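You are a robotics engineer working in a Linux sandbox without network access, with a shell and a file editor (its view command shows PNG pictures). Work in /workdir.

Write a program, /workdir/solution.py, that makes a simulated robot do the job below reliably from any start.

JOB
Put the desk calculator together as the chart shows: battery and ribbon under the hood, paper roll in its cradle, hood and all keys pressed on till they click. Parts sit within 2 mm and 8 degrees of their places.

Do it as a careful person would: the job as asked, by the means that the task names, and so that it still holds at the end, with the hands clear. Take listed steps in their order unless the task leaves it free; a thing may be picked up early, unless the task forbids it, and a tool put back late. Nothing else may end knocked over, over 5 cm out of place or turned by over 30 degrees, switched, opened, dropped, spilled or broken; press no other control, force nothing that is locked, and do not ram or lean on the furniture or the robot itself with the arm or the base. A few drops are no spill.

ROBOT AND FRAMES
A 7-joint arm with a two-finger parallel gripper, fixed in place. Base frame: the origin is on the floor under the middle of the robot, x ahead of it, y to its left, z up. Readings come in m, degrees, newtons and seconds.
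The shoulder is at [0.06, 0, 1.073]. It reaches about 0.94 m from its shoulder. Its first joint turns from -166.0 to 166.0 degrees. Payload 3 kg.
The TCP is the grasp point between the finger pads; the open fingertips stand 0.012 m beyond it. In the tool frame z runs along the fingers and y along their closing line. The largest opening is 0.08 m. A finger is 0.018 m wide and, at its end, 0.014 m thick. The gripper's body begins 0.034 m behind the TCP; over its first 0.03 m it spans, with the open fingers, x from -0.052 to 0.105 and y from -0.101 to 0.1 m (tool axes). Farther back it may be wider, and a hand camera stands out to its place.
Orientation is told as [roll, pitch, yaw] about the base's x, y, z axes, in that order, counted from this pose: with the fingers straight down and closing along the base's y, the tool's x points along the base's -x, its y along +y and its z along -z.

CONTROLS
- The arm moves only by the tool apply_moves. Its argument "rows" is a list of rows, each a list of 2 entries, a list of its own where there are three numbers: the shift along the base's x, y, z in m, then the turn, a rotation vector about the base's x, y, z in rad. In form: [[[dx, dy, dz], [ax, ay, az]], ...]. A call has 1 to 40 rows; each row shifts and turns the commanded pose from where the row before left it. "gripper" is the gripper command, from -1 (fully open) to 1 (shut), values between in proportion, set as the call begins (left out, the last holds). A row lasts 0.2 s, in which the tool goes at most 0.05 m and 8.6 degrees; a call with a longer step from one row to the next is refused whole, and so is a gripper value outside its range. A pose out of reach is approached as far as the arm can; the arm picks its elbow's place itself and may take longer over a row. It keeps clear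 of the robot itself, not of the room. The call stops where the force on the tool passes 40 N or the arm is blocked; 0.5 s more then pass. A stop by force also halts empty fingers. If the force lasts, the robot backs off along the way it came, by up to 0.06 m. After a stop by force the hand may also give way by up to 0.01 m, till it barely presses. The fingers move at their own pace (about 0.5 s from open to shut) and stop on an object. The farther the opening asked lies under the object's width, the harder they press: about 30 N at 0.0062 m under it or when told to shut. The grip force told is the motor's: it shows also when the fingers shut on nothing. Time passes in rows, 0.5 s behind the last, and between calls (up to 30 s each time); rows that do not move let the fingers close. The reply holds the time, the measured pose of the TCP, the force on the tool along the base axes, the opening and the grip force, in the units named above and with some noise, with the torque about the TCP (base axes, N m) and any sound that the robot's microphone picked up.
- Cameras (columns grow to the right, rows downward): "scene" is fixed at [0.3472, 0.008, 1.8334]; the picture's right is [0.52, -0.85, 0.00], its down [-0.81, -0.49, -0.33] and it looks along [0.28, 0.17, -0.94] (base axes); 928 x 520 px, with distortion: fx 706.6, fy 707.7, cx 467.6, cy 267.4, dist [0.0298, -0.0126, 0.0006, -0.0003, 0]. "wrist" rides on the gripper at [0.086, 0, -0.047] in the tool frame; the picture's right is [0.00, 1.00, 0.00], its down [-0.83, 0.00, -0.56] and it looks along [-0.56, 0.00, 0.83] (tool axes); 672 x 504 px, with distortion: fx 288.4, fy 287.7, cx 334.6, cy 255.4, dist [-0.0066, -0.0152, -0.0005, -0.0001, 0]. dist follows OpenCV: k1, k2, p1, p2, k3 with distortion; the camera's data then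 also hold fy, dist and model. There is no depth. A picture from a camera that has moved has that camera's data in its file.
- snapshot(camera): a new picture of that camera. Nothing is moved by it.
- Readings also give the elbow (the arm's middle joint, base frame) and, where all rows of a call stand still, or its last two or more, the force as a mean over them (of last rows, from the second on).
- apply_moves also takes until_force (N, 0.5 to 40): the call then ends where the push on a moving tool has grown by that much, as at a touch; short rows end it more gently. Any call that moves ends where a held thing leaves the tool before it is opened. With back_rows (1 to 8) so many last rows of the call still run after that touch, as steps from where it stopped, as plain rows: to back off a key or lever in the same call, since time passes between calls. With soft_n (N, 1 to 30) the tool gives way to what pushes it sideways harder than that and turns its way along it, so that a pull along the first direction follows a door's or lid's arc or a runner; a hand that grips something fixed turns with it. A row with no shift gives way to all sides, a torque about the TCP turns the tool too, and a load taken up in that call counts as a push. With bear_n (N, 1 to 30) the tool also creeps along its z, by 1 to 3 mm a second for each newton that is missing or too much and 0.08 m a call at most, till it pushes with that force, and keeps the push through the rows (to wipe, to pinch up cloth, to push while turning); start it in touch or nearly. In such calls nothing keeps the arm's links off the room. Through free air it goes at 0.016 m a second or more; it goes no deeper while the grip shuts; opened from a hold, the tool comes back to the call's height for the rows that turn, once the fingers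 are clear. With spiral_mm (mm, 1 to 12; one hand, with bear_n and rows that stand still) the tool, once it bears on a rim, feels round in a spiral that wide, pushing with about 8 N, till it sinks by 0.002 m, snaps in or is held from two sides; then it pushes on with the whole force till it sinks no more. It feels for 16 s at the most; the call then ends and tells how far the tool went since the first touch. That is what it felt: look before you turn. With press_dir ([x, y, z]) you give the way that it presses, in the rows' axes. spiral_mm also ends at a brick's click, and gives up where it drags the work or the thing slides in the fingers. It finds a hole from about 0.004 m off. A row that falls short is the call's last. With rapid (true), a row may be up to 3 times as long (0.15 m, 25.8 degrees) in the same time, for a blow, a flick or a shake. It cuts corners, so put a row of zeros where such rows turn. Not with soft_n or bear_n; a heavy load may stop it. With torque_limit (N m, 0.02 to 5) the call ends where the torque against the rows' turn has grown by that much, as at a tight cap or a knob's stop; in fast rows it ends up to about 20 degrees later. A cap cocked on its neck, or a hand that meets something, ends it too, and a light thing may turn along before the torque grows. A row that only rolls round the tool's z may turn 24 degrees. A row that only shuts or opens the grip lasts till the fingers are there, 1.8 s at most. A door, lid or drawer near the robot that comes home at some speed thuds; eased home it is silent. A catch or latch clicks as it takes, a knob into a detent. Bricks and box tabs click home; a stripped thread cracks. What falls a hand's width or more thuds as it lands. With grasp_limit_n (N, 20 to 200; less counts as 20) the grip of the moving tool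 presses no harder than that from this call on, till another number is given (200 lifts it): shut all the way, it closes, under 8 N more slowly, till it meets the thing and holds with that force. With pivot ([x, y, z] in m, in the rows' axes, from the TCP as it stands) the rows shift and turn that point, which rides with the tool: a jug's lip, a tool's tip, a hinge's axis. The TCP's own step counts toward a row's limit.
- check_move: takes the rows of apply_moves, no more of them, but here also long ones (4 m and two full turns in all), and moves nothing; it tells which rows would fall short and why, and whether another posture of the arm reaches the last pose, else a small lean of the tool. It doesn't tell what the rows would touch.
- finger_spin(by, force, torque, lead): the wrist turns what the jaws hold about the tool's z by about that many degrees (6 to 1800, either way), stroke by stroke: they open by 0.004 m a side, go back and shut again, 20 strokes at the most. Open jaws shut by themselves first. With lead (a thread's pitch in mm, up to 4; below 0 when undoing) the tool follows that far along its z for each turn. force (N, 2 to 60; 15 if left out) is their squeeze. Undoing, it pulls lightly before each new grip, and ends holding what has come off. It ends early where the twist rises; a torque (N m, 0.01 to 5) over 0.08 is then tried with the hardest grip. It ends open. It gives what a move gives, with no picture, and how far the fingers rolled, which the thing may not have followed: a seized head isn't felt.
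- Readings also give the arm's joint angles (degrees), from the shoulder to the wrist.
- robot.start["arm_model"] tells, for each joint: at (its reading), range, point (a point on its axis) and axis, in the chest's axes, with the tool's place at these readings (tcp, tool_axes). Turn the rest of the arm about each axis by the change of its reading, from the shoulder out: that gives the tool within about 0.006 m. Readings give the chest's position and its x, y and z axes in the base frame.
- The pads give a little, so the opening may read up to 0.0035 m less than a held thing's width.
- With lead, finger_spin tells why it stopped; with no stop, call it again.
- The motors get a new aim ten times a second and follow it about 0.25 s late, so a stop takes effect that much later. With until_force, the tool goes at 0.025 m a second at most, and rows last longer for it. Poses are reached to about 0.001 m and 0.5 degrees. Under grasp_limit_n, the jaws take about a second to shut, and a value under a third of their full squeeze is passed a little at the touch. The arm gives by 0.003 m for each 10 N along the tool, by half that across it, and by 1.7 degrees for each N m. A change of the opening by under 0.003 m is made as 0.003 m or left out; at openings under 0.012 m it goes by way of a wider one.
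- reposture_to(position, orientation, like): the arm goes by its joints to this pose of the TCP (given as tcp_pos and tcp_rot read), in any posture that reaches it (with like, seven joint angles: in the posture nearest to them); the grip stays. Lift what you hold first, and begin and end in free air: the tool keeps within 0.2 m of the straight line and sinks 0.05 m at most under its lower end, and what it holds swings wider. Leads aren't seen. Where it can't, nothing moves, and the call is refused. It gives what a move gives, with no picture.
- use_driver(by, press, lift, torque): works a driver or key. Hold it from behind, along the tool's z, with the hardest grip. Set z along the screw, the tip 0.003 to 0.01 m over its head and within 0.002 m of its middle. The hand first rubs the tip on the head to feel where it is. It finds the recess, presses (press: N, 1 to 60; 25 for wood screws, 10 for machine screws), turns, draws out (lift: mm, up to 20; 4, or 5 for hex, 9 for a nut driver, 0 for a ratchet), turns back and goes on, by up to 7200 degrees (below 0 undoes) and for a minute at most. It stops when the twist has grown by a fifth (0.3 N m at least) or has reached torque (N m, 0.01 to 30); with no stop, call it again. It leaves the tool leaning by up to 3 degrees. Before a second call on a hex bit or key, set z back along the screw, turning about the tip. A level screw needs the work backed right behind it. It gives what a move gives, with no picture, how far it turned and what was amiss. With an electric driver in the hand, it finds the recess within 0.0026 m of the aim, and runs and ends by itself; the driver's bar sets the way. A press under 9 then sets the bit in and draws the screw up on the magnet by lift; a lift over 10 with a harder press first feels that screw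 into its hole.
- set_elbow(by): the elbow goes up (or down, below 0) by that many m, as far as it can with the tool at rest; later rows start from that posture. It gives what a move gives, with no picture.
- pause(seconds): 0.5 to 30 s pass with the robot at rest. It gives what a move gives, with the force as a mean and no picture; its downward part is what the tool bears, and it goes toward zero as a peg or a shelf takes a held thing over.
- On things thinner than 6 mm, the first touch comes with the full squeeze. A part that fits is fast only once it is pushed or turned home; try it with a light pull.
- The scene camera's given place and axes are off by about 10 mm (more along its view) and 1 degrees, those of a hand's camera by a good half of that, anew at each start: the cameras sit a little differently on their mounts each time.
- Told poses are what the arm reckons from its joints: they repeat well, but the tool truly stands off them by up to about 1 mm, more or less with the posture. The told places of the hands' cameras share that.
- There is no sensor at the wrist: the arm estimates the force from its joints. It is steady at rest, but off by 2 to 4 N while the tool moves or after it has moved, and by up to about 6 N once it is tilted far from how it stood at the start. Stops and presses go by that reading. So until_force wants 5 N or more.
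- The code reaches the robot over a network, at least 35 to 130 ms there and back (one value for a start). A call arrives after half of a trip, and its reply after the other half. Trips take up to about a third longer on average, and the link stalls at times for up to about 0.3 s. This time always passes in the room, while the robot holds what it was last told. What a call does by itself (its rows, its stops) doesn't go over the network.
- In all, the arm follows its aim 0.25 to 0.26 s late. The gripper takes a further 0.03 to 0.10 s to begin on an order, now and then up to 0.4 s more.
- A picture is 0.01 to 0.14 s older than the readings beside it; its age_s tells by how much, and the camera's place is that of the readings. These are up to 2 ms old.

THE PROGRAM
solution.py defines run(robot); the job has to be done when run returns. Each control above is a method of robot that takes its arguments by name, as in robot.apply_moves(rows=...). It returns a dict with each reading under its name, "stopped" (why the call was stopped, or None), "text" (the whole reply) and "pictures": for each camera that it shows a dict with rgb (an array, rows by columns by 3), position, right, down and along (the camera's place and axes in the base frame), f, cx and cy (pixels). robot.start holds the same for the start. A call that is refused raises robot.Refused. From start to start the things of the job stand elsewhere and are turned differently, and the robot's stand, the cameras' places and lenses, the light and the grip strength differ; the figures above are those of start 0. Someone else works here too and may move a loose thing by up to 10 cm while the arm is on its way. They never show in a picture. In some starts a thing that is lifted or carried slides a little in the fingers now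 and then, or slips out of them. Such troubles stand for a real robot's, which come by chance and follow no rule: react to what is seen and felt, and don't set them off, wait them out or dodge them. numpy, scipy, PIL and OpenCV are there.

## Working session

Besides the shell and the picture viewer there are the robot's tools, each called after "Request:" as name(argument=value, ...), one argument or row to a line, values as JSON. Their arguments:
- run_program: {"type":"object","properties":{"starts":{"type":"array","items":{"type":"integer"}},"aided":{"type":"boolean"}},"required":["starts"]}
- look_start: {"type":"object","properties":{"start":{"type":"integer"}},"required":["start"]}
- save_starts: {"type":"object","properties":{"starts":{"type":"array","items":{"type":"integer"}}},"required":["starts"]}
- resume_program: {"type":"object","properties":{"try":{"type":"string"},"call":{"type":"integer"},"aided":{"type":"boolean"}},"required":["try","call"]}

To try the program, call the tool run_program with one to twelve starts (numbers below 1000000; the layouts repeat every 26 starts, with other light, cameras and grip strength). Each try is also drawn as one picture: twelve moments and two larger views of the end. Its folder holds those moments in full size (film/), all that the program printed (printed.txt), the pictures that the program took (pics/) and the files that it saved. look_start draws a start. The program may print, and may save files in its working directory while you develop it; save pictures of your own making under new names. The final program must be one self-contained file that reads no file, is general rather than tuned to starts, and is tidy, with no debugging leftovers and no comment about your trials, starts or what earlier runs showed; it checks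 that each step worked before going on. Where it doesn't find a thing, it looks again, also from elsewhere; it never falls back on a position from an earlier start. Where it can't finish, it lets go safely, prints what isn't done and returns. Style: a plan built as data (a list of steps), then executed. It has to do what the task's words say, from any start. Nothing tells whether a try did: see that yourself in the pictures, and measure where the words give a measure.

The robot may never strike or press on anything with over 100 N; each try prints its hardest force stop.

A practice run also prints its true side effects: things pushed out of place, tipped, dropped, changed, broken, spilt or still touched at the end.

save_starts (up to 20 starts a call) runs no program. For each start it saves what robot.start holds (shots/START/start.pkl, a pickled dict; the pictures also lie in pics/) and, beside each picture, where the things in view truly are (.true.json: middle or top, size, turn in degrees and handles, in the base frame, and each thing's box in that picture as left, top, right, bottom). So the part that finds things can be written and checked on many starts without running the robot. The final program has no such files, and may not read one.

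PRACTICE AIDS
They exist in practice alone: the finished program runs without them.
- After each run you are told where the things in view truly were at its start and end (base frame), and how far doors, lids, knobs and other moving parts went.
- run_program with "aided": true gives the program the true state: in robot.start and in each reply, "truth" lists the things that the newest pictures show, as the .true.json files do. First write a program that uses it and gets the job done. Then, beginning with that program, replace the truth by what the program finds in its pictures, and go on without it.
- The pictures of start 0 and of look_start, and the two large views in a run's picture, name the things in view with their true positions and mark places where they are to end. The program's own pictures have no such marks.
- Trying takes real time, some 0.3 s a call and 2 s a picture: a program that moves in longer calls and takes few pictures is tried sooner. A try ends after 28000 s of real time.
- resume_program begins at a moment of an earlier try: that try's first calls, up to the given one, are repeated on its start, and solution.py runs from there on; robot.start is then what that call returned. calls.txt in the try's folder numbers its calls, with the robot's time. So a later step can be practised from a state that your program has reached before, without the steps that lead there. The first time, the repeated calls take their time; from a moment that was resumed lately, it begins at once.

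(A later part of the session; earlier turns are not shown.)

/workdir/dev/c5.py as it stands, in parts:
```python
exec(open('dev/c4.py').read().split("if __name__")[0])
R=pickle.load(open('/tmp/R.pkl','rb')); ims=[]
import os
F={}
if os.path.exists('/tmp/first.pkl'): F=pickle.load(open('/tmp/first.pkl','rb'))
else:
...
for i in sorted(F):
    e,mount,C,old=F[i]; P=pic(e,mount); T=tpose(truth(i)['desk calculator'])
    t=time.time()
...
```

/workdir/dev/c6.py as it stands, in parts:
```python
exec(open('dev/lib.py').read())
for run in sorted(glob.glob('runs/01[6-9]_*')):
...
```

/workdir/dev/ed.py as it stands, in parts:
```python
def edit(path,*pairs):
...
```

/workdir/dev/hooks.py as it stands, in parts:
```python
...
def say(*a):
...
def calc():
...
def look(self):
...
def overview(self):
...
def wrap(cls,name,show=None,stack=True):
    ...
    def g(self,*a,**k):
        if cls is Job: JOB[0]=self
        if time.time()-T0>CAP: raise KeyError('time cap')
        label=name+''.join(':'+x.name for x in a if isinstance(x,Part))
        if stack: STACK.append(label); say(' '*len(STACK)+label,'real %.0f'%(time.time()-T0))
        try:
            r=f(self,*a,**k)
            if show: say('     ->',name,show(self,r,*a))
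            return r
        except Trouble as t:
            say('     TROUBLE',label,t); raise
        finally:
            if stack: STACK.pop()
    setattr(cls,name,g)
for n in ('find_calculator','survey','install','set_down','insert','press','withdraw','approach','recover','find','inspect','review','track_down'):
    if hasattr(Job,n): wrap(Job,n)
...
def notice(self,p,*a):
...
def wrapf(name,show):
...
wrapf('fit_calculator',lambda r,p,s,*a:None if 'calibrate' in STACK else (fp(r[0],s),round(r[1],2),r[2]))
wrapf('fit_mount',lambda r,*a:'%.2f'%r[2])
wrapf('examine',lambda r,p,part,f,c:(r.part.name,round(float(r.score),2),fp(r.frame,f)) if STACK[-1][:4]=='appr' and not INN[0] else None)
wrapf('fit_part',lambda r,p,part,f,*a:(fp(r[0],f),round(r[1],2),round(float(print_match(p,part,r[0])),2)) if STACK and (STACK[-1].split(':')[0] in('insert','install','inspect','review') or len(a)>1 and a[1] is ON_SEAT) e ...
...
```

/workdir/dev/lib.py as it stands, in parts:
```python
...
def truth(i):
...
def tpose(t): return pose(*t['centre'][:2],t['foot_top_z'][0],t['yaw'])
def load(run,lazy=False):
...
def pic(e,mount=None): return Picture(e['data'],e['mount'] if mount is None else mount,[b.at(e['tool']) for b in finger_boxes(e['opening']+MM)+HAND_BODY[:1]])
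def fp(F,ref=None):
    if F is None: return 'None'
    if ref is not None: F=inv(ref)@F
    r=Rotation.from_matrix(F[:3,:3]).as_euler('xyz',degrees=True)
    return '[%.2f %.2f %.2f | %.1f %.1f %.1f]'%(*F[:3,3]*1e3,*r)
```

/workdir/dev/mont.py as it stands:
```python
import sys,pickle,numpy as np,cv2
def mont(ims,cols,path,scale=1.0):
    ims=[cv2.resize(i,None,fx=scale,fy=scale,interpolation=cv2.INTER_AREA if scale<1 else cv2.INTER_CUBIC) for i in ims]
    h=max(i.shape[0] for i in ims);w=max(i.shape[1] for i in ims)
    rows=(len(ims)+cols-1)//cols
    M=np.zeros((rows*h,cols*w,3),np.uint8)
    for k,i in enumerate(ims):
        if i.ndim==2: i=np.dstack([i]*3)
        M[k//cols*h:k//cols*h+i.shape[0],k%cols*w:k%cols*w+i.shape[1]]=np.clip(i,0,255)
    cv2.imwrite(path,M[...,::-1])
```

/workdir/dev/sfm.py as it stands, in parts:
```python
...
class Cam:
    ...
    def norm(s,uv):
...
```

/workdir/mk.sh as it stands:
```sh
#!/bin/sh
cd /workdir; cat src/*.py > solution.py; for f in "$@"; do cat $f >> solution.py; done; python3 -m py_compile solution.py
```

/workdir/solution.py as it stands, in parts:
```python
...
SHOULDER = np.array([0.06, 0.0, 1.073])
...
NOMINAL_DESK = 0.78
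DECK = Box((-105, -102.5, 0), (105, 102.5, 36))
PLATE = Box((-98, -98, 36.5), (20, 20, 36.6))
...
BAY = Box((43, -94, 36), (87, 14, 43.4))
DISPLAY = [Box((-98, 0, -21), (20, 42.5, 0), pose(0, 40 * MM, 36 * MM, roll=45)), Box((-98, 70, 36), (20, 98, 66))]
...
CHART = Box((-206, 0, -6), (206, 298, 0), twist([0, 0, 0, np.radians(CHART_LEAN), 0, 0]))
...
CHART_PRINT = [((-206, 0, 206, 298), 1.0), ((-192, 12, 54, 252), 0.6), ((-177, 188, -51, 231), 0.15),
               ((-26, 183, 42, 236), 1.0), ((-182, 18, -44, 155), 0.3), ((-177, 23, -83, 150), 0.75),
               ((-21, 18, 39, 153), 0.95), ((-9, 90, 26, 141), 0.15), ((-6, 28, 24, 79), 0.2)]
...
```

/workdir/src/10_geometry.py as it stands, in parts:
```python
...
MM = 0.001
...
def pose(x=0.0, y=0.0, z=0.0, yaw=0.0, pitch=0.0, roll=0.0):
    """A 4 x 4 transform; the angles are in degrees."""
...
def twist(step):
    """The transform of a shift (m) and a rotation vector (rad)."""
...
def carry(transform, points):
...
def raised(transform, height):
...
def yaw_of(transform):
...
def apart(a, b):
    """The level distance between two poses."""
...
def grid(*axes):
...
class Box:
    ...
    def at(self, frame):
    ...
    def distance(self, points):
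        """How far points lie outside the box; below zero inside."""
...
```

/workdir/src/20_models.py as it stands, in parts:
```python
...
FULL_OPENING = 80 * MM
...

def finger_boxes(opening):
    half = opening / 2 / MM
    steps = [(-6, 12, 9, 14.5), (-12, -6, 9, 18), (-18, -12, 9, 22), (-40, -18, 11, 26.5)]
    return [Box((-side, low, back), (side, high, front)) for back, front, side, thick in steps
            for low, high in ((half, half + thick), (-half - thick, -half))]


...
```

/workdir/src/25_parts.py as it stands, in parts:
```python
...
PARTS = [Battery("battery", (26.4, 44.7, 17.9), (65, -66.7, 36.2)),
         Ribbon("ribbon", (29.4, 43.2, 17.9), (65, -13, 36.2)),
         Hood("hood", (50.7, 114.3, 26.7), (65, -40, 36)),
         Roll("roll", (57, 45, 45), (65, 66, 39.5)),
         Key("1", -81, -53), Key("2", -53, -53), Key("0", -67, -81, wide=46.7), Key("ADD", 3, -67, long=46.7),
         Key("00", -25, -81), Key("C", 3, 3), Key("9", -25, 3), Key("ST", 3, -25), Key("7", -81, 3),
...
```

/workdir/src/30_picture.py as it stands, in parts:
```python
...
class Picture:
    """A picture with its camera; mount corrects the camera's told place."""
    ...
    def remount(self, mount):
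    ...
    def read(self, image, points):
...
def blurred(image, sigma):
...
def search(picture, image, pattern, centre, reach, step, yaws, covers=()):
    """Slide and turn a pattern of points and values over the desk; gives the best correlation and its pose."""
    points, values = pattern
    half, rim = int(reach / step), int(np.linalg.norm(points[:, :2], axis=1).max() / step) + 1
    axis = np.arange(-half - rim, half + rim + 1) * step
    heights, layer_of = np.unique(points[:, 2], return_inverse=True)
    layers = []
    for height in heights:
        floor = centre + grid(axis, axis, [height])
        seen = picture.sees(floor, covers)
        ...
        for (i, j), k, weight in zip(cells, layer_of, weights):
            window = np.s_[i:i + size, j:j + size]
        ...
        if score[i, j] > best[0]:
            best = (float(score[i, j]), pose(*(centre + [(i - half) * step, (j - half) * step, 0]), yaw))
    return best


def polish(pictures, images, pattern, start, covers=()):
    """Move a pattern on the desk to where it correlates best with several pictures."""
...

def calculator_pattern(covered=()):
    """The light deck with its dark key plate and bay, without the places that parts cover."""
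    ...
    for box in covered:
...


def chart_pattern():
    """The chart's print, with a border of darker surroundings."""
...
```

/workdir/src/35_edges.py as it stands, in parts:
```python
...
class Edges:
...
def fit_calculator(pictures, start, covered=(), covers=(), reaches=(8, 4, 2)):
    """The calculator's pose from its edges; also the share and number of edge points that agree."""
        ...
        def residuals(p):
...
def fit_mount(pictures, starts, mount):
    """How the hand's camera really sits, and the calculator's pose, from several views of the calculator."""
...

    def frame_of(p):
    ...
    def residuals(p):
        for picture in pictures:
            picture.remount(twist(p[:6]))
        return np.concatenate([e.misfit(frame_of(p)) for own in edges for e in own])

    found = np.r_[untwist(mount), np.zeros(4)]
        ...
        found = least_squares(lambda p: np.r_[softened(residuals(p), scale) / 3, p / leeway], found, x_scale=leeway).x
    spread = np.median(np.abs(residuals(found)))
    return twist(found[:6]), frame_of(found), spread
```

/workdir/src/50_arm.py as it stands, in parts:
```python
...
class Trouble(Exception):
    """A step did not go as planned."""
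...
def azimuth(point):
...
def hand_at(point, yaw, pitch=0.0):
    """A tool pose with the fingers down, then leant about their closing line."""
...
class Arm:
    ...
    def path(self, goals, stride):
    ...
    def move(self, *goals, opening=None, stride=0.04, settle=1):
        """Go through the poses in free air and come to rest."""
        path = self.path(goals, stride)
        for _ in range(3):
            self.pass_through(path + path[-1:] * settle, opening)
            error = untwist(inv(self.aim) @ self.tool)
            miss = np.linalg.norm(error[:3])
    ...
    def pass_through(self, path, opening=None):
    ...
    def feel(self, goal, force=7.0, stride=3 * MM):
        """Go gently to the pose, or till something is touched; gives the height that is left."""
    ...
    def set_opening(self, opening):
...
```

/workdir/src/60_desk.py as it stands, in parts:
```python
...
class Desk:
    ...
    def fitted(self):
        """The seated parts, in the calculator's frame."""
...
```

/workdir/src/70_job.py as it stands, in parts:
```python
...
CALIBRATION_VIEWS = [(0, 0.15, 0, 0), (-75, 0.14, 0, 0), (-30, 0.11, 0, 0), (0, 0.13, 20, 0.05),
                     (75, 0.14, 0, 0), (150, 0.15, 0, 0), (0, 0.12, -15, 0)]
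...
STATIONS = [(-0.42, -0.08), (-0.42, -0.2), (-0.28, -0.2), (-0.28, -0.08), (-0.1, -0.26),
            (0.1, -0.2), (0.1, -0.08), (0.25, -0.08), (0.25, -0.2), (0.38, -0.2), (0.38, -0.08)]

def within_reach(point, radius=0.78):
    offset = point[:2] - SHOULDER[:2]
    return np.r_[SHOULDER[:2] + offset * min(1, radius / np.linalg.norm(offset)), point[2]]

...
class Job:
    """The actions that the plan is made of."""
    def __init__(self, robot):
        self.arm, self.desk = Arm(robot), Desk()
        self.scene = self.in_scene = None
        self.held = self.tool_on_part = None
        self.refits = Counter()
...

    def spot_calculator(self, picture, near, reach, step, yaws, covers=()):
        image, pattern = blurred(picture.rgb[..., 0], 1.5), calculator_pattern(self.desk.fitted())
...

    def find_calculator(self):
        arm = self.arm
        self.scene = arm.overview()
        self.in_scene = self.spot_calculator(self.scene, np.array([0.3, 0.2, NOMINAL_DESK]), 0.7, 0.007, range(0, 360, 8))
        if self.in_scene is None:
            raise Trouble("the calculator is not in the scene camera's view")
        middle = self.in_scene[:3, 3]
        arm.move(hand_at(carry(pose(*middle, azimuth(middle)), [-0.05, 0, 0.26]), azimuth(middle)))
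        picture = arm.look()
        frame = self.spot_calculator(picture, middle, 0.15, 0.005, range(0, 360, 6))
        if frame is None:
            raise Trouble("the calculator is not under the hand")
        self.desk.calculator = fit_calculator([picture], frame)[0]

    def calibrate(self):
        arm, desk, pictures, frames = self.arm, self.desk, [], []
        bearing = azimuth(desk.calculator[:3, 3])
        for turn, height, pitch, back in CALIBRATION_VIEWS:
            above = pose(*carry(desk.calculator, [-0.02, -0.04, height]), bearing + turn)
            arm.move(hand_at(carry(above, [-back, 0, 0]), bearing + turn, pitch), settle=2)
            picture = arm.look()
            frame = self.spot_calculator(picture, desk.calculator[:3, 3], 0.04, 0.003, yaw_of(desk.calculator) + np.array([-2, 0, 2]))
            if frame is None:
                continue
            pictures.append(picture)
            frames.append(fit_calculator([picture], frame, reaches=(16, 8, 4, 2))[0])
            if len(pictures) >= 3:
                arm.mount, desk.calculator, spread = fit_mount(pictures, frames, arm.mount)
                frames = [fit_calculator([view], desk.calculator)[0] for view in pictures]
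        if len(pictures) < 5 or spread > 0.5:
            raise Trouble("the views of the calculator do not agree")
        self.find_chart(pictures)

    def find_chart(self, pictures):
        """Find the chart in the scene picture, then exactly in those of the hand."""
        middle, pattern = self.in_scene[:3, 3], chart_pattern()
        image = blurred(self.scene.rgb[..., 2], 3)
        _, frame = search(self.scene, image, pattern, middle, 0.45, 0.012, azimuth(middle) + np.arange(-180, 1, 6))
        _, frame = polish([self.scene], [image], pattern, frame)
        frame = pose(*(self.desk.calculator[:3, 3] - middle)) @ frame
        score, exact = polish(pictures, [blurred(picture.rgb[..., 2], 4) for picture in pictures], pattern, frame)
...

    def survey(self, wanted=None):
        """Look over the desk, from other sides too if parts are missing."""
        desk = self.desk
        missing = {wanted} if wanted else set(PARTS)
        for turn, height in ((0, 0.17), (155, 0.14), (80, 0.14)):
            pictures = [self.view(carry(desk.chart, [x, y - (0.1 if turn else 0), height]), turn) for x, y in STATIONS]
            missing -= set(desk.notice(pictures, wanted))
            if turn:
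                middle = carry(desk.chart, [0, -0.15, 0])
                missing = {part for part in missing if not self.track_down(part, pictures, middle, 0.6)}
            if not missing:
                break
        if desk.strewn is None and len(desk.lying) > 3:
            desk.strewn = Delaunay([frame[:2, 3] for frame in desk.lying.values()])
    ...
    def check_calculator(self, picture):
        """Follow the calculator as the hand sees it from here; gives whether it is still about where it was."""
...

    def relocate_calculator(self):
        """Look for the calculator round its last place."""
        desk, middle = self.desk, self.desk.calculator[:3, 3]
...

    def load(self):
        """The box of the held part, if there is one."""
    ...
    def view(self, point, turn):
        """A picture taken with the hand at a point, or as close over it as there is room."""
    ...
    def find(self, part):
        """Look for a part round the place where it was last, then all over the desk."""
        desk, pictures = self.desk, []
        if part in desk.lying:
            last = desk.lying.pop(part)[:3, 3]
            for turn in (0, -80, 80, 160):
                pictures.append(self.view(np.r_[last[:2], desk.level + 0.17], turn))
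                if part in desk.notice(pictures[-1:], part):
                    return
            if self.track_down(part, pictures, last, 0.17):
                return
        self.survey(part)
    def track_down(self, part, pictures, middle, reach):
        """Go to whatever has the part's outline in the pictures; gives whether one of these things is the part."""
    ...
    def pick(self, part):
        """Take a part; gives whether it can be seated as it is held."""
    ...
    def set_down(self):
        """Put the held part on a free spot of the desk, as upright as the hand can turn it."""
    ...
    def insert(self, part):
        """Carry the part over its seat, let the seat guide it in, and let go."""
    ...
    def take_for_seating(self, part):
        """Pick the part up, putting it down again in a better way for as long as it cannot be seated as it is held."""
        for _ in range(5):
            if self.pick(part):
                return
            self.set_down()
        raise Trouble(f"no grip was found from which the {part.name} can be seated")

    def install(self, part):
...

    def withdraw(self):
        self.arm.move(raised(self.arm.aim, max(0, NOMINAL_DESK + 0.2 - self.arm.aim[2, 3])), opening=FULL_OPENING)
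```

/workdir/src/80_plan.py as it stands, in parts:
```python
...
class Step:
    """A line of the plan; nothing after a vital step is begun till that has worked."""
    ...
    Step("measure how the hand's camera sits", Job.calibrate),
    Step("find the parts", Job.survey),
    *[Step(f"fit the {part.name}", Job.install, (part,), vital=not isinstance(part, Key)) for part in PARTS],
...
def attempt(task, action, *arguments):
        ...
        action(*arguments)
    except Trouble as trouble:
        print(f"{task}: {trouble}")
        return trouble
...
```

```bash
cd /workdir && cat > /tmp/t.py <<'EOF'
exec(open('dev/lib.py').read())
F=pickle.load(open('/tmp/first.pkl','rb'));R=pickle.load(open('/tmp/R.pkl','rb'))
for i in sorted(F):
    e,mount,C,old=F[i]; T=tpose(truth(i)['desk calculator']); out=[]
    for M in (mount,np.eye(4)):
        P=pic(e,M); t=time.time()
        pattern=chart_pattern(); image=blurred(P.rgb[...,2],4)
        covers=[b.at(C) for b in (DECK,*DISPLAY)]
        s1,f=search(P,image,pattern,C[:3,3],0.35,0.008,azimuth(C[:3,3])+np.arange(-150,-29,4),covers)
        s2,g=polish([P],[image],pattern,f,covers)
        out+=['%.2f %.2f'%(s1,s2),fp(g,T).replace(' 0.00 | 0.0 0.0','')]
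    print(i,*out,'%.1fs'%(time.time()-t))
EOF
python3 /tmp/t.py
```

```text
0 0.43 0.89 [89.87 148.88 -0.21 | 0.0 0.0 -4.3] 0.49 0.84 [92.73 145.86 -0.21 | 0.0 0.0 -0.1] 0.4s
1 0.49 0.85 [134.35 -82.90 0.26 | 0.0 0.0 -87.7] 0.46 0.80 [148.82 -85.17 0.26 | 0.0 0.0 -86.0] 0.5s
2 0.45 0.88 [159.27 -79.97 0.22 | 0.0 0.0 -94.3] 0.49 0.76 [147.69 -76.26 0.22 | 0.0 0.0 -95.2] 0.4s
3 0.48 0.84 [90.48 143.81 0.42 | 0.0 0.0 -3.0] 0.50 0.84 [82.98 144.19 0.42 | 0.0 0.0 -3.2] 0.4s
4 0.57 0.88 [106.66 155.06 -0.67 | 0.0 0.0 4.7] 0.50 0.77 [107.49 158.77 -0.67 | 0.0 0.0 4.2] 0.4s
5 0.55 0.87 [88.57 141.81 0.14 | 0.0 0.0 -0.6] 0.59 0.87 [86.84 142.20 0.14 | 0.0 0.0 0.0] 0.4s
6 0.48 0.87 [90.77 131.13 -0.02 | 0.0 0.0 -0.8] 0.45 0.72 [89.05 157.09 -0.02 | 0.0 0.0 -10.2] 0.4s
7 0.53 0.86 [88.78 146.29 0.20 | 0.0 0.0 -0.5] 0.59 0.86 [87.88 141.80 0.20 | 0.0 0.0 -0.8] 0.4s
8 0.54 0.86 [93.23 157.95 0.20 | 0.0 0.0 -0.7] 0.56 0.87 [92.37 158.28 0.20 | 0.0 0.0 -0.2] 0.4s
10 0.48 0.89 [87.75 140.64 0.09 | 0.0 0.0 -0.9] 0.52 0.85 [95.87 136.31 0.09 | 0.0 0.0 -1.3] 0.4s
11 0.56 0.85 [91.34 141.08 -0.19 | 0.0 0.0 -0.7] 0.54 0.84 [87.78 136.46 -0.19 | 0.0 0.0 1.2] 0.4s
12 0.43 0.89 [89.50 142.91 -0.09 | 0.0 0.0 -1.0] 0.44 0.89 [96.62 145.81 -0.09 | 0.0 0.0 -1.3] 0.5s
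13 0.55 0.88 [91.72 145.67 0.21 | 0.0 0.0 -0.3] 0.53 0.87 [94.77 143.63 0.21 | 0.0 0.0 -0.6] 0.4s
14 0.51 0.88 [88.18 153.96 0.63 | 0.0 0.0 -1.2] 0.50 0.87 [93.54 158.64 0.63 | 0.0 0.0 -1.6] 0.4s
15 0.53 0.89 [90.45 143.98 0.34 | 0.0 0.0 -0.5] 0.45 0.84 [97.40 145.81 0.34 | 0.0 0.0 -1.1] 0.4s
16 0.48 0.88 [90.62 154.86 0.46 | 0.0 0.0 -1.2] 0.43 0.83 [90.01 158.24 0.46 | 0.0 0.0 -1.4] 0.4s
17 0.37 0.86 [94.45 141.84 0.63 | 0.0 0.0 0.2] 0.45 0.88 [91.11 135.84 0.63 | 0.0 0.0 -1.3] 0.4s
18 0.54 0.83 [97.37 129.08 -0.27 | 0.0 0.0 0.4] 0.54 0.83 [98.88 124.42 -0.27 | 0.0 0.0 0.0] 0.4s
19 0.40 0.32 [451.26 -27.20 -0.19 | 0.0 0.0 9.2] 0.42 0.71 [85.19 147.25 -0.19 | 0.0 0.0 4.7] 0.4s
20 0.58 0.86 [102.43 152.12 -0.14 | 0.0 0.0 -0.9] 0.44 0.81 [113.86 137.47 -0.14 | 0.0 0.0 0.2] 0.4s
21 0.48 0.89 [88.86 144.03 -0.56 | 0.0 0.0 -0.6] 0.44 0.86 [88.48 152.45 -0.56 | 0.0 0.0 -0.4] 0.4s
22 0.50 0.86 [102.83 137.98 -0.36 | 0.0 0.0 1.5] 0.49 0.85 [106.20 142.79 -0.36 | 0.0 0.0 1.0] 0.4s
23 0.53 0.85 [91.00 142.05 -0.57 | 0.0 0.0 0.3] 0.54 0.88 [89.78 139.09 -0.57 | 0.0 0.0 -0.0] 0.4s
24 0.55 0.88 [89.19 140.57 -0.23 | 0.0 0.0 -0.6] 0.55 0.89 [89.25 147.34 -0.23 | 0.0 0.0 -0.6] 0.4s
25 0.47 0.87 [89.47 149.75 0.37 | 0.0 0.0 -3.1] 0.48 0.88 [90.73 147.46 0.37 | 0.0 0.0 -2.8] 0.4s
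```

```bash
cd /workdir && cat > /tmp/e.py <<'EOF'
import sys; sys.path.insert(0,'dev'); from ed import edit
s=open('src/70_job.py').read()
a=s.index('    def spot_calculator('); b=s.index('    def survey(')
s=s[:a]+'''    def find_calculator(self):
        """Find the calculator in the scene picture, with the arm swung aside if it hides it, then from above."""
        arm, desk = self.arm, self.desk
        for swing in (0, 25, -50):
            arm.move(pose(*SHOULDER, swing) @ pose(*-SHOULDER) @ arm.aim)
            scene = arm.overview()
            frame = spot_calculator(scene, np.array([0.3, 0.2, NOMINAL_DESK]), 0.7, 0.007, range(0, 360, 8))
            if frame is not None:
                desk.calculator, desk.chart = frame, spot_chart([scene], frame[:3, 3])[1]
                return self.relocate_calculator()
        raise Trouble("the calculator is not in the scene camera's view")

    def relocate_calculator(self):
        """Look from above for the calculator, round its last place."""
        desk, middle = self.desk, self.desk.calculator[:3, 3]
        for turn in (0, 155, 80):
            picture = self.view(carry(pose(*middle, azimuth(middle) + turn), [-0.03, 0, 0.25]), turn)
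            spotted = spot_calculator(picture, middle, 0.18, 0.005, range(0, 360, 5), desk.fitted(), self.load())
            for guess in [desk.calculator] if spotted is None else [spotted, desk.calculator]:
                frame, share, _ = fit_calculator([picture], guess, desk.fitted(), self.load(), (16, 8, 4, 2))
                if share > 0.7:
                    desk.calculator = frame
                    return
        raise Trouble("the calculator is not where it was thought to be")

    def calibrate(self):
        arm, desk, pictures, frames = self.arm, self.desk, [], []
        arm.mount = np.eye(4)
        self.relocate_calculator()
        bearing = azimuth(desk.calculator[:3, 3])
        for turn, height, pitch, back in CALIBRATION_VIEWS:
            above = pose(*carry(desk.calculator, [-0.02, -0.04, height]), bearing + turn)
            arm.move(hand_at(carry(above, [-back, 0, 0]), bearing + turn, pitch), settle=2)
            picture = arm.look()
            frame = spot_calculator(picture, desk.calculator[:3, 3], 0.04, 0.003, yaw_of(desk.calculator) + np.array([-2, 0, 2]))
            if frame is None:
                continue
            pictures.append(picture)
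            frames.append(fit_calculator([picture], frame, reaches=(16, 8, 4, 2))[0])
            if len(pictures) >= 3:
                arm.mount, desk.calculator = fit_mount(pictures, frames, arm.mount)
                frames = [fit_calculator([view], desk.calculator)[0] for view in pictures]
        fits = [fit_calculator([view], desk.calculator) for view in pictures]
        if len(fits) < 5 or any(share < 0.7 or apart(frame, desk.calculator) > 1.2 * MM for frame, share, _ in fits):
            raise Trouble("the views of the calculator do not agree")

    def find_chart(self):
        """Find exactly where the chart stands, from high over the calculator."""
        desk, middle = self.desk, self.desk.calculator[:3, 3]
        covers = [box.at(desk.calculator) for box in (DECK, *DISPLAY)]
        for ahead, height in ((0.04, 0.33), (-0.05, 0.3), (0.0, 0.38)):
            pictures = [self.view(carry(pose(*middle, azimuth(middle)), [ahead, side, height]), 0) for side in (-0.16, 0.0)]
            score, frame = spot_chart(pictures, middle, covers)
            if score > 0.7:
                desk.chart = frame
                return self.check_calculator(pictures[-1]) or self.relocate_calculator()
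        raise Trouble("the chart could not be made out")

'''+s[b:]
a=s.index('    def relocate_calculator(self):\n        """Look for the calculator round'); b=s.index('    def load(')
s=s[:a]+s[b:]
open('src/70_job.py','w').write(s)
edit('src/70_job.py',('''        self.scene = self.in_scene = None
''',''),
('''def within_reach(point, radius=0.78):
    offset = point[:2] - SHOULDER[:2]
''','''def within_reach(point):
    """The nearest point at that height which the arm reaches with the fingers straight down."""
    offset, rise = point[:2] - SHOULDER[:2], point[2] + HAND_LENGTH - SHOULDER[2]
    radius = WRIST_OFFSET + np.sqrt(0.7 ** 2 - rise ** 2)
'''))
edit('src/35_edges.py',('''    spread = np.median(np.abs(residuals(found)))
    return twist(found[:6]), frame_of(found), spread
''','''    for picture in pictures:
        picture.remount(twist(found[:6]))
    return twist(found[:6]), frame_of(found)
'''))
s=open('src/30_picture.py').read()
a=s.index('def calculator_pattern')
s=s[:a]+'''def spot_calculator(picture, near, reach, step, yaws, covered=(), covers=()):
    """The rough pose of the light deck with its dark key plate and bay, but for the places that parts cover."""
    points = grid(np.arange(-101.5, 103, 7), np.arange(-100, 36, 7), [37]) * MM
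    for box in covered:
        points = points[box.distance(points) > 9 * MM]
    pattern = points, 1.0 - ((PLATE.distance(points) < 1 * MM) | (BAY.distance(points) < 0))
    image = blurred(picture.rgb[..., 0], 1.5)
    score, frame = polish([picture], [image], pattern, search(picture, image, pattern, near, reach, step, yaws, covers), covers)
    return frame if score > 0.6 else None


def spot_chart(pictures, near, covers=()):
    """How well the chart's print, facing the robot, is seen in its darker surroundings, and the chart's pose."""
    flat = grid(np.arange(-231, 232, 14), np.arange(7, 325, 16), [0])
    values = np.full(len(flat), 0.3)
    for (left, bottom, right, top), value in CHART_PRINT:
        values[((flat[:, :2] > (left, bottom)) & (flat[:, :2] < (right, top))).all(1)] = value
    pattern, images = (carry(CHART.frame, flat * MM), values), [blurred(picture.rgb[..., 2], 3.5) for picture in pictures]
    guesses = [search(picture, image, pattern, near, 0.4, 0.009, azimuth(near) + np.arange(-150, -29, 4), covers)
               for picture, image in zip(pictures, images)]
    _, frame = max((polish(pictures, images, pattern, guess, covers) for guess in guesses), key=lambda fit: fit[0])
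    return polish(pictures, images, pattern, frame, covers)
'''
open('src/30_picture.py','w').write(s)
edit('src/30_picture.py',('''over the desk; gives the best correlation and its pose."""''','''over the desk; gives the pose at which it correlates best."""'''),
('''(j - half) * step, 0]), yaw))
    return best
''','''(j - half) * step, 0]), yaw))
    return best[1]
'''))
edit('src/80_plan.py',('''    Step("find the parts",''','''    Step("find the chart", Job.find_chart),
    Step("find the parts",'''))
edit('dev/hooks.py',("""wrapf('fit_mount',lambda r,*a:'%.2f'%r[2])
""","""wrapf('spot_chart',lambda r,*a:('%.2f'%r[0],fp(r[1],calc())))
"""),("('find_calculator','survey',","('find_calculator','find_chart','relocate_calculator','survey',"))
EOF
python3 /tmp/e.py; grep -n "azimuth" src/*.py | head -5; sed -n 1,12p dev/ed.py
```

```text
src/30_picture.py:137:    guesses = [search(picture, image, pattern, near, 0.4, 0.009, azimuth(near) + np.arange(-150, -29, 4), covers)
src/50_arm.py:15:def azimuth(point):
src/50_arm.py:35:    return (heading(tool) - azimuth(tool[:3, 3]) + 135) % 360 - 135
src/50_arm.py:57:    swing = (azimuth(goal[:3, 3]) - azimuth(start[:3, 3]) + 180) % 360 - 180
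src/50_arm.py:169:        like = [azimuth(self.aim[:3, 3]), 10, 0, self.state["joint angles"][3], 0, 55, -wrist_turn(self.aim)]
def edit(path,*pairs):
    s=open(path).read()
    for old,new in pairs:
        assert s.count(old)==1,(path,s.count(old),old[:70])
        s=s.replace(old,new)
    open(path,'w').write(s)
```

```bash
cd /workdir && cat > /tmp/e.py <<'EOF'
import sys; sys.path.insert(0,'dev'); from ed import edit
edit('src/50_arm.py',('''def azimuth(point):
    return np.degrees(np.arctan2(point[1] - SHOULDER[1], point[0] - SHOULDER[0]))


''',''),
('''        path = self.path(goals, stride)
        for _ in range(3):
            self.pass_through(path + path[-1:] * settle, opening)
''','''        start, path = self.aim, self.path(goals, stride)
        for _ in range(3):
            self.pass_through(path + path[-1:] * settle, opening)
            if np.linalg.norm(self.force) > 14:
                self.pass_through(self.path([start, *path][::-1][:4], stride))
                raise Trouble("the hand met something")
'''))
edit('src/20_models.py',('''def finger_boxes(''','''def azimuth(point):
    """The direction in which the robot faces a point."""
    return np.degrees(np.arctan2(point[1] - SHOULDER[1], point[0] - SHOULDER[0]))


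def finger_boxes('''))
edit('src/70_job.py',('''        for _ in range(5):
            if self.pick(part):
                return
            self.set_down()
''','''        for _ in range(5):
            if self.held:
                self.set_down()
            if self.pick(part):
                return
'''),
('''    def withdraw(self):
        self.arm.move(raised(self.arm.aim, max(0, NOMINAL_DESK + 0.2 - self.arm.aim[2, 3])), opening=FULL_OPENING)
''','''    def withdraw(self):
        """Leave the hand open and clear; what it still holds is first lowered onto whatever is below."""
        arm = self.arm
        if self.held:
            any(arm.feel(raised(arm.aim, -0.1), force=6) > 2 * MM for _ in range(4))
            arm.set_opening(arm.opening + 8 * MM)
        self.rise(max(0, NOMINAL_DESK + 0.2 - arm.aim[2, 3]))
        arm.set_opening(FULL_OPENING)
'''),
('''        desk = self.desk
        missing = {wanted} if wanted else set(PARTS)
        for turn, height in ((0, 0.17), (155, 0.14), (80, 0.14)):
            pictures = [self.view(carry(desk.chart, [x, y - (0.1 if turn else 0), height]), turn) for x, y in STATIONS]
            missing -= set(desk.notice(pictures, wanted))
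            if turn:
                middle = carry(desk.chart, [0, -0.15, 0])
                missing = {part for part in missing if not self.track_down(part, pictures, middle, 0.6)}
            if not missing:
                break
''','''        desk, pictures = self.desk, []
        missing, middle = [wanted] if wanted else PARTS, carry(desk.chart, [0, -0.15, 0])
        for turn, height in ((0, 0.17), (155, 0.14), (80, 0.14)):
            pictures += [self.view(carry(desk.chart, [x, y - (0.1 if turn else 0), height]), turn) for x, y in STATIONS]
            desk.notice(pictures[-len(STATIONS):], wanted)
            missing = [part for part in missing if part not in desk.lying and not self.track_down(part, pictures, middle, 0.6)]
            if not missing:
                break
'''))
edit('src/80_plan.py',('''    except Trouble as trouble:
''','''    except (Trouble, ValueError, LookupError, cv2.error) as trouble:
'''))
edit('dev/hooks.py',("raise KeyError('time cap')","raise RuntimeError('time cap')"),
("""            say('     TROUBLE',label,t); raise
""","""            say('     TROUBLE',label,t); raise
        except Exception:
            say('     CRASH',traceback.format_exc()); raise
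"""))
EOF
python3 /tmp/e.py; ./mk.sh dev/hooks.py; python3 - <<'EOF'
exec(open('/workdir/dev/lib.py').read())
for i in list(range(0,66,3))+[28,42,31,37]:
    s=pickle.load(open(f'/workdir/shots/{i}/start.pkl','rb')); P=Picture(s['pictures']['scene']); t=time.time()
    C=spot_calculator(P, np.array([0.3, 0.2, NOMINAL_DESK]), 0.7, 0.007, range(0, 360, 8)); sc,f=spot_chart([P],C[:3,3])
    print(i,'%.2f'%sc,fp(f,tpose(truth(i)['desk calculator'])),'%.1f'%(time.time()-t),round(azimuth(s['tcp_pos'])),np.round(s['tcp_pos'],2),np.round(s['tcp_rot']),np.round(s['joint angles'])[[2,6]])
EOF
```

```text
0 0.90 [87.13 129.83 0.00 | 0.0 0.0 -2.3] 1.0 -8 [ 0.48 -0.06  1.13] [ 0.  0. -0.] [-3. -7.]
3 0.89 [117.67 162.44 0.00 | 0.0 0.0 -4.2] 1.0 34 [0.44 0.25 1.12] [0. 0. 0.] [ 1. 33.]
6 0.82 [112.78 125.18 0.00 | 0.0 0.0 -1.3] 1.0 89 [0.07 0.49 1.07] [0. 0. 0.] [23. 85.]
9 0.89 [78.30 154.52 0.00 | 0.0 0.0 0.1] 1.0 16 [0.4  0.1  1.14] [0. 0. 0.] [ 2. 15.]
12 0.86 [83.18 92.05 0.00 | 0.0 0.0 0.3] 1.0 -4 [ 0.4  -0.03  1.04] [0. 0. 0.] [-1. -4.]
15 0.90 [75.70 125.32 0.00 | 0.0 0.0 0.1] 1.0 -19 [ 0.5  -0.15  1.13] [ 0.  0. -0.] [-12. -16.]
18 0.84 [93.02 174.34 0.00 | 0.0 0.0 2.2] 1.0 92 [0.04 0.49 1.1 ] [ 0. -0.  0.] [41. 85.]
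21 0.89 [86.89 123.44 0.00 | 0.0 0.0 -0.4] 1.0 0 [ 0.52 -0.    1.09] [-0.  0.  0.] [-0. -0.]
24 0.85 [118.55 167.42 0.00 | 0.0 0.0 -3.6] 1.0 39 [0.41 0.28 1.06] [ 0.  0. -0.] [ 1. 38.]
27 0.85 [123.88 -95.75 0.00 | 0.0 0.0 -87.1] 1.0 123 [-0.17  0.35  1.12] [ 0.  0. -0.] [47. 98.]
30 0.88 [118.97 166.17 0.00 | 0.0 0.0 2.5] 1.0 84 [0.1  0.38 1.07] [-0.  0.  0.] [ 8. 80.]
33 0.87 [110.01 159.05 0.00 | 0.0 0.0 -1.1] 1.0 55 [0.36 0.43 1.04] [0. 0. 0.] [ 0. 56.]
36 0.83 [121.31 161.78 0.00 | 0.0 0.0 -4.8] 1.0 25 [0.38 0.15 1.13] [0. 0. 0.] [ 2. 24.]
39 0.83 [87.63 148.84 0.00 | 0.0 0.0 0.4] 1.0 77 [0.17 0.49 1.14] [ 0. -0.  0.] [ 1. 77.]
42 0.67 [54.67 115.54 0.00 | 0.0 0.0 2.2] 1.1 46 [0.36 0.32 1.03] [ 0.  0. -0.] [ 0. 46.]
45 0.86 [66.00 156.89 0.00 | 0.0 0.0 -0.7] 1.0 62 [0.29 0.44 1.06] [ 0.  0. -0.] [ 0. 62.]
48 0.85 [75.33 161.85 0.00 | 0.0 0.0 4.5] 1.0 51 [0.39 0.4  1.06] [ 0.  0. -0.] [ 1. 51.]
51 0.86 [89.48 139.95 0.00 | 0.0 0.0 0.5] 1.0 67 [0.27 0.49 1.14] [0. 0. 0.] [ 1. 67.]
54 0.88 [162.62 -76.74 0.00 | 0.0 0.0 -94.6] 1.1 -3 [ 0.39 -0.02  1.04] [0. 0. 0.] [-3. -1.]
57 0.87 [79.69 146.24 0.00 | 0.0 0.0 1.3] 1.1 -4 [ 0.45 -0.03  1.14] [0. 0. 0.] [-1. -3.]
60 0.89 [111.05 151.58 0.00 | 0.0 0.0 -2.9] 1.1 26 [0.49 0.21 1.03] [ 0. -0.  0.] [ 0. 26.]
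63 0.82 [53.75 137.21 0.00 | 0.0 0.0 3.7] 1.0 19 [0.39 0.12 1.05] [ 0. -0.  0.] [-4. 21.]
28 0.52 [160.89 -82.39 0.00 | 0.0 0.0 -97.9] 1.1 57 [0.33 0.41 1.13] [0. 0. 0.] [ 1. 56.]
42 0.67 [54.67 115.54 0.00 | 0.0 0.0 2.2] 1.0 46 [0.36 0.32 1.03] [ 0.  0. -0.] [ 0. 46.]
31 0.72 [87.75 199.60 0.00 | 0.0 0.0 4.6] 1.1 42 [0.41 0.31 1.09] [ 0.  0. -0.] [ 2. 42.]
37 0.73 [61.39 184.80 0.00 | 0.0 0.0 5.3] 1.0 28 [0.41 0.19 1.09] [0. 0. 0.] [ 0. 28.]
```

```bash
cd /workdir && cat > /tmp/e.py <<'EOF'
import sys; sys.path.insert(0,'dev'); from ed import edit
edit('src/70_job.py',('''            any(arm.feel(raised(arm.aim, -0.1), force=6) > 2 * MM for _ in range(4))
''','''            for _ in range(4):
                if arm.feel(raised(arm.aim, -0.1), force=6) > 2 * MM:
                    break
'''))
EOF
python3 /tmp/e.py; ./mk.sh dev/hooks.py
```

```text
(no output)
```

Request:
run_program(
  starts=[26,27,28,32],
  aided=true,
)

```text
start 26: the program ran to its end; ended at 974 s after 546 calls; force stops 0; side effects: none; picture: runs/022_start26/film.png
truly, at the start (base frame, m): desk calculator middle [0.615, 0.247, 0.813], turned -45.0 degrees; block battery middle [0.913, -0.118, 0.789], turned 123.0 degrees; ribbon cassette middle [0.733, 0.138, 0.789], turned -75.0 degrees; calculator paper roll middle [0.365, 0.435, 0.802], turned -60.0 degrees; seven keycap middle [0.417, 0.492, 0.787], turned -141.0 degrees; eight keycap middle [0.742, 0.042, 0.787], turned 135.0 degrees; nine keycap middle [0.414, 0.363, 0.787], turned -60.0 degrees; clear keycap middle [0.492, 0.323, 0.787], turned 44.0 degrees; four keycap middle [0.952, -0.039, 0.787], turned 132.0 degrees; five keycap middle [0.412, 0.302, 0.787], turned -52.0 degrees; six keycap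 middle [0.8, 0.159, 0.787], turned 169.0 degrees; subtotal keycap middle [0.588, 0.092, 0.787], turned -8.0 degrees; one keycap middle [0.436, 0.534, 0.787], turned 5.0 degrees; two keycap middle [0.937, 0.015, 0.787], turned -134.0 degrees; three keycap middle [0.501, 0.404, 0.787], turned -5.0 degrees; add keycap middle [0.52, 0.447, 0.787], turned -146.0 degrees
truly, at the end (base frame, m): desk calculator middle [0.615, 0.248, 0.813], turned -45.0 degrees; block battery middle [0.616, 0.155, 0.825], turned -45.0 degrees; ribbon cassette middle [0.653, 0.192, 0.825], turned -45.0 degrees; calculator paper roll middle [0.709, 0.247, 0.842], turned 135.0 degrees; seven keycap middle [0.561, 0.306, 0.828], turned -45.0 degrees; eight keycap middle [0.581, 0.286, 0.828], turned -45.0 degrees; nine keycap middle [0.6, 0.267, 0.828], turned -45.0 degrees; clear keycap middle [0.62, 0.247, 0.828], turned -49.0 degrees; four keycap middle [0.541, 0.286, 0.828], turned -45.0 degrees; five keycap middle [0.561, 0.267, 0.828], turned -45.0 degrees; six keycap middle [0.581, 0.247, 0.828], turned -43.0 degrees; subtotal keycap middle [0.6, 0.227, 0.828], turned -45.0 degrees; one keycap middle [0.521, 0.267, 0.828], turned -45.0 degrees; two keycap middle [0.541, 0.247, 0.828], turned -45.0 degrees; three keycap middle [0.561, 0.227, 0.828], turned -46.0 degrees; add keycap middle [0.571, 0.197, 0.828], turned -45.0 degrees
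fit the battery: a move was stopped: stopped in row 13: the held thing left the tool; the commanded pose is now the measured one
fit the 1: a move was stopped: stopped in row 9: the held thing left the tool; the commanded pose is now the measured one
fit the 9: a move was stopped: stopped in row 14: the held thing left the tool; the commanded pose is now the measured one
The calculator is put together.
seated 18 real 1339

start 27: the program ran to its end; ended at 50 s after 52 calls; force stops 0; side effects: none; picture: runs/022_start27/film.png
truly, at the start (base frame, m): desk calculator middle [0.109, 0.673, 0.813], turned 87.0 degrees; block battery middle [0.533, 0.669, 0.789], turned 143.0 degrees; ribbon cassette middle [0.396, 0.692, 0.789], turned -5.0 degrees; calculator paper roll middle [-0.073, 0.742, 0.802], turned -4.0 degrees; seven keycap middle [0.27, 0.702, 0.787], turned 0.0 degrees; eight keycap middle [0.276, 0.639, 0.787], turned -125.0 degrees; nine keycap middle [0.096, 0.531, 0.787], turned 121.0 degrees; clear keycap middle [-0.086, 0.633, 0.787], turned -75.0 degrees; four keycap middle [0.283, 0.76, 0.787], turned 91.0 degrees; five keycap middle [-0.207, 0.56, 0.787], turned 44.0 degrees; six keycap middle [0.399, 0.554, 0.787], turned -50.0 degrees; subtotal keycap middle [0.345, 0.671, 0.787], turned -29.0 degrees; one keycap middle [0.234, 0.533, 0.787], turned -33.0 degrees; two keycap middle [0.414, 0.748, 0.787], turned 40.0 degrees; three keycap middle [-0.042, 0.617, 0.787], turned 119.0 degrees; add keycap middle [-0.201, 0.679, 0.787], turned -100.0 degrees
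truly, at the end (base frame, m): desk calculator middle [0.109, 0.673, 0.813], turned 87.0 degrees; block battery middle [0.533, 0.669, 0.789], turned 143.0 degrees; ribbon cassette middle [0.396, 0.692, 0.789], turned -5.0 degrees; calculator paper roll middle [-0.073, 0.742, 0.802], turned -4.0 degrees; seven keycap middle [0.27, 0.702, 0.787], turned 0.0 degrees; eight keycap middle [0.276, 0.639, 0.787], turned -125.0 degrees; nine keycap middle [0.096, 0.531, 0.787], turned 121.0 degrees; clear keycap middle [-0.086, 0.633, 0.787], turned -75.0 degrees; four keycap middle [0.283, 0.76, 0.787], turned 91.0 degrees; five keycap middle [-0.207, 0.56, 0.787], turned 44.0 degrees; six keycap middle [0.399, 0.554, 0.787], turned -50.0 degrees; subtotal keycap middle [0.345, 0.671, 0.787], turned -29.0 degrees; one keycap middle [0.234, 0.533, 0.787], turned -33.0 degrees; two keycap middle [0.414, 0.748, 0.787], turned 40.0 degrees; three keycap middle [-0.042, 0.617, 0.787], turned 119.0 degrees; add keycap middle [-0.201, 0.679, 0.787], turned -100.0 degrees
find the calculator: the arm fell short of a pose
get clear: the arm fell short of a pose
find the calculator: the arm fell short of a pose
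get clear: the arm fell short of a pose
find the calculator: the arm fell short of a pose
get clear: the arm fell short of a pose
find the calculator: the arm fell short of a pose
get clear: the arm fell short of a pose
find the calculator: the arm fell short of a pose
get clear: the arm fell short of a pose
find the calculator: the arm fell short of a pose
get clear: the arm fell short of a pose
find the calculator: the arm fell short of a pose
get clear: the arm fell short of a pose
find the calculator: the arm fell short of a pose
get clear: the arm fell short of a pose
Not done: find the calculator; measure how the hand's camera sits; find the chart; find the parts; fit the battery; fit the ribbon; fit the hood; fit the roll; fit the 1; fit the 2; fit the 0; fit the ADD; fit the 00; fit the C; fit the 9; fit the ST; fit the 7; fit the 8; fit the 4; fit the 6; fit the 3; fit the 5; look the calculator over
seated 0 real 63

start 28: the program ran to its end; ended at 775 s after 473 calls; force stops 0; side effects: none; picture: runs/022_start28/film.png
truly, at the start (base frame, m): desk calculator middle [0.583, 0.256, 0.813], turned 50.0 degrees; block battery middle [0.78, 0.213, 0.789], turned -35.0 degrees; ribbon cassette middle [0.687, 0.125, 0.789], turned 6.0 degrees; calculator paper roll middle [0.373, 0.423, 0.802], turned 31.0 degrees; seven keycap middle [0.294, 0.406, 0.787], turned -89.0 degrees; eight keycap middle [0.819, 0.005, 0.787], turned 27.0 degrees; nine keycap middle [0.461, 0.422, 0.787], turned -17.0 degrees; clear keycap middle [0.492, 0.491, 0.787], turned 139.0 degrees; four keycap middle [0.773, 0.097, 0.787], turned 96.0 degrees; five keycap middle [0.391, 0.309, 0.787], turned -179.0 degrees; six keycap middle [0.743,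 0.058, 0.787], turned -165.0 degrees; subtotal keycap middle [0.692, 0.051, 0.787], turned -71.0 degrees; one keycap middle [0.398, 0.557, 0.787], turned -54.0 degrees; two keycap middle [0.912, 0.066, 0.787], turned 113.0 degrees; three keycap middle [0.44, 0.471, 0.787], turned 106.0 degrees; add keycap middle [0.327, 0.462, 0.787], turned -49.0 degrees
truly, at the end (base frame, m): desk calculator middle [0.582, 0.255, 0.813], turned 49.0 degrees; block battery middle [0.674, 0.263, 0.825], turned 50.0 degrees; ribbon cassette middle [0.635, 0.298, 0.825], turned 49.0 degrees; calculator paper roll middle [0.575, 0.349, 0.842], turned 49.0 degrees; seven keycap middle [0.528, 0.197, 0.828], turned 50.0 degrees; eight keycap middle [0.546, 0.218, 0.828], turned 49.0 degrees; nine keycap middle [0.564, 0.239, 0.828], turned 47.0 degrees; clear keycap middle [0.583, 0.26, 0.828], turned 50.0 degrees; four keycap middle [0.549, 0.178, 0.828], turned 50.0 degrees; five keycap middle [0.568, 0.2, 0.828], turned 51.0 degrees; six keycap middle [0.586, 0.221, 0.828], turned 49.0 degrees; subtotal keycap middle [0.604, 0.242, 0.828], turned 51.0 degrees; one keycap middle [0.571, 0.16, 0.828], turned 49.0 degrees; two keycap middle [0.589, 0.181, 0.828], turned 49.0 degrees; three keycap middle [0.607, 0.203, 0.828], turned 49.0 degrees; add keycap middle [0.636, 0.215, 0.828], turned 49.0 degrees
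fit the hood: a move was stopped: stopped in row 6: the held thing left the tool; the commanded pose is now the measured one
The calculator is put together.
seated 18 real 1164

start 32: the program ran to its end; ended at 691 s after 410 calls; force stops 0; side effects: none; picture: runs/022_start32/film.png
truly, at the start (base frame, m): desk calculator middle [0.332, 0.389, 0.813], turned -45.0 degrees; block battery middle [0.491, 0.177, 0.789], turned 67.0 degrees; ribbon cassette middle [0.417, 0.267, 0.789], turned -122.0 degrees; calculator paper roll middle [0.147, 0.505, 0.802], turned 53.0 degrees; seven keycap middle [0.015, 0.553, 0.787], turned 165.0 degrees; eight keycap middle [0.519, 0.281, 0.787], turned -117.0 degrees; nine keycap middle [0.263, 0.524, 0.787], turned -84.0 degrees; clear keycap middle [0.088, 0.656, 0.787], turned 120.0 degrees; four keycap middle [0.533, 0.033, 0.787], turned -32.0 degrees; five keycap middle [0.177, 0.425, 0.787], turned -37.0 degrees; six keycap middle [0.586, 0.265, 0.787], turned 66.0 degrees; subtotal keycap middle [0.414, 0.16, 0.787], turned -154.0 degrees; one keycap middle [0.213, 0.636, 0.787], turned 117.0 degrees; two keycap middle [0.348, 0.215, 0.787], turned 62.0 degrees; three keycap middle [0.258, 0.596, 0.787], turned 58.0 degrees; add keycap middle [0.107, 0.577, 0.787], turned 105.0 degrees
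truly, at the end (base frame, m): desk calculator middle [0.332, 0.387, 0.813], turned -45.0 degrees; block battery middle [0.335, 0.295, 0.826], turned -45.0 degrees; ribbon cassette middle [0.37, 0.333, 0.825], turned -45.0 degrees; calculator paper roll middle [0.426, 0.388, 0.842], turned -45.0 degrees; seven keycap middle [0.277, 0.446, 0.828], turned -45.0 degrees; eight keycap middle [0.297, 0.426, 0.828], turned -45.0 degrees; nine keycap middle [0.317, 0.406, 0.828], turned -45.0 degrees; clear keycap middle [0.337, 0.387, 0.828], turned -45.0 degrees; four keycap middle [0.258, 0.426, 0.828], turned -44.0 degrees; five keycap middle [0.278, 0.406, 0.828], turned -45.0 degrees; six keycap middle [0.298, 0.387, 0.828], turned -46.0 degrees; subtotal keycap middle [0.317, 0.367, 0.828], turned -45.0 degrees; one keycap middle [0.238, 0.406, 0.828], turned -44.0 degrees; two keycap middle [0.258, 0.386, 0.828], turned -43.0 degrees; three keycap middle [0.278, 0.367, 0.828], turned -45.0 degrees; add keycap middle [0.288, 0.337, 0.828], turned -45.0 degrees
The calculator is put together.
seated 18 real 998
```

```bash
cd /workdir && head -30 runs/022_start27/dev.txt | cut -c1-200; for s in 26 28 32; do grep -A1 -E "spot_chart|-> calibrate" runs/022_start$s/dev.txt | grep -E "spot|calib" | cut -c1-220; done; python3 -c "
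import pickle
for i in (27,1,53,18,44):
    s=pickle.load(open(f'shots/{i}/start.pkl','rb')); print(i,s['joint angles'],s['tcp_pos'],s['elbow'])"
```

```text
 find_calculator real 0
   #1 t1 n2   [-167.40 352.30 1124.80 | 0.0 0.0 -0.1] e(0.0 0.0 0.0) w80.1 F(0 -0 0) q(66 47 98)  
     -> spot_chart ('0.85', '[211.06 791.67 780.00 | 0.0 0.0 -0.1]')
  relocate_calculator real 4
   #3 t5 n14   [-283.87 188.52 316.00 | 0.2 -0.1 -59.4] e(-90.3 177.5 56.0) w80.1 F(-2 -2 -2) q(19 60 31)  
   #4 t6 n2   [-283.98 188.81 316.00 | 0.2 -0.1 -59.4] e(-90.4 177.8 56.0) w80.1 F(-2 -2 -1) q(19 60 31)  
     TROUBLE relocate_calculator the arm fell short of a pose
     TROUBLE find_calculator the arm fell short of a pose
 recover real 8
   #5 t7 n2   [-284.08 188.81 346.20 | 0.2 -0.1 -59.3] e(-0.1 -0.0 0.2) w80.1 F(-3 2 -1) q(15 56 29)  
   #6 t8 n10   [-262.93 146.80 325.60 | 0.0 0.2 -46.1] e(-69.3 135.8 65.6) w80.1 F(-4 -0 -1) q(-3 53 3)  
   #7 t9 n2   [-263.04 147.10 325.70 | -0.1 0.1 -46.3] e(-69.4 136.1 65.7) w80.1 F(-4 0 -1) q(-3 53 3)  
     TROUBLE recover the arm fell short of a pose
 find_calculator real 11
   #8 t10 n2   [-263.04 147.10 325.70 | -0.1 0.1 -46.3] e(0.0 0.0 0.0) w80.1 F(-4 0 -1) q(-3 53 3)  
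     -> spot_chart ('0.85', '[124.13 -81.84 0.00 | 0.0 0.0 -87.9]')
  relocate_calculator real 14
   #10 t12 n8   [-263.07 147.07 325.70 | -0.1 0.1 -46.3] e(-69.5 136.1 65.7) w80.1 F(-4 0 -1) q(-3 53 3)  
   #11 t13 n2   [-263.07 147.07 325.70 | -0.1 0.1 -46.3] e(-69.5 136.1 65.7) w80.1 F(-4 0 -1) q(-3 53 3)  
     TROUBLE relocate_calculator the arm fell short of a pose
     TROUBLE find_calculator the arm fell short of a pose
 recover real 16
   #12 t14 n2   [-262.48 147.20 356.00 | -0.1 0.1 -46.3] e(0.6 0.1 0.3) w80.1 F(-2 -1 -0) q(-6 49 2)  
   #13 t15 n8   [-261.60 145.23 354.80 | -0.1 0.1 -45.8] e(-68.0 134.2 94.8) w80.1 F(-2 -2 -1) q(-6 49 2)  
   #14 t16 n2   [-261.60 145.33 354.80 | -0.1 0.1 -45.8] e(-68.0 134.3 94.8) w80.1 F(-2 -1 -1) q(-6 49 2)  
     TROUBLE recover the arm fell short of a pose
 find_calculator real 19
   #15 t17 n2   [-261.60 145.33 354.80 | -0.1 0.1 -45.8] e(0.0 0.0 0.0) w80.1 F(-2 -1 -1) q(-6 49 2)  
     -> spot_chart ('0.85', '[124.17 -81.73 0.00 | 0.0 0.0 -87.9]')
  relocate_calculator real 23
     -> spot_chart ('0.85', '[733.52 273.86 780.00 | 0.0 0.0 -43.4]')
     -> calibrate (array([-4.55, -1.88,  2.85, -0.11,  0.68, -0.73]), '[615.60 246.52 780.29 | 0.0 0.0 -45.0]', '[64.07 102.70 -0.29 | 0.0 0.0 1.6]')
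     -> spot_chart ('0.85', '[87.89 140.79 0.00 | 0.0 0.0 -0.7]')
     -> spot_chart ('0.52', '[749.53 326.29 780.00 | 0.0 0.0 -47.9]')
     -> calibrate (array([-4.14,  0.9 , 16.18, -0.39,  0.47,  0.16]), '[583.87 255.74 779.75 | 0.0 0.0 49.6]', '[161.06 -80.49 0.25 | 0.0 0.0 -97.6]')
     -> spot_chart ('0.86', '[154.48 -77.01 0.00 | 0.0 0.0 -95.4]')
     -> spot_chart ('0.84', '[530.66 430.63 780.00 | 0.0 0.0 -47.5]')
     -> calibrate (array([-2.71, -6.14,  6.68, -0.55,  0.24, -0.22]), '[333.83 387.48 780.17 | 0.0 0.0 -45.0]', '[108.67 169.69 -0.17 | 0.0 0.0 -2.5]')
     -> spot_chart ('0.81', '[89.24 130.48 0.00 | 0.0 0.0 -0.9]')
27 [65.5, -38.8, 47.4, 134.4, 28.4, 76.0, 98.4] [-0.1674, 0.3523, 1.1248] [-0.059, -0.115, 1.3537]
1 [65.9, -7.1, 45.1, 121.2, 5.6, 64.0, 108.3] [-0.1405, 0.4836, 1.0922] [0.014, 0.0411, 1.394]
53 [59.0, -28.9, 35.3, 135.8, 17.4, 69.4, 84.5] [-0.0077, 0.4194, 1.1135] [-0.0291, -0.0561, 1.3819]
18 [48.8, -14.0, 40.9, 126.0, 9.9, 64.9, 84.6] [0.0393, 0.4933, 1.0986] [0.009, 0.024, 1.3948]
44 [63.1, -33.5, 0.4, 151.8, 0.3, 61.8, 63.4] [0.2201, 0.3219, 1.066] [0.012, -0.0939, 1.382]
```

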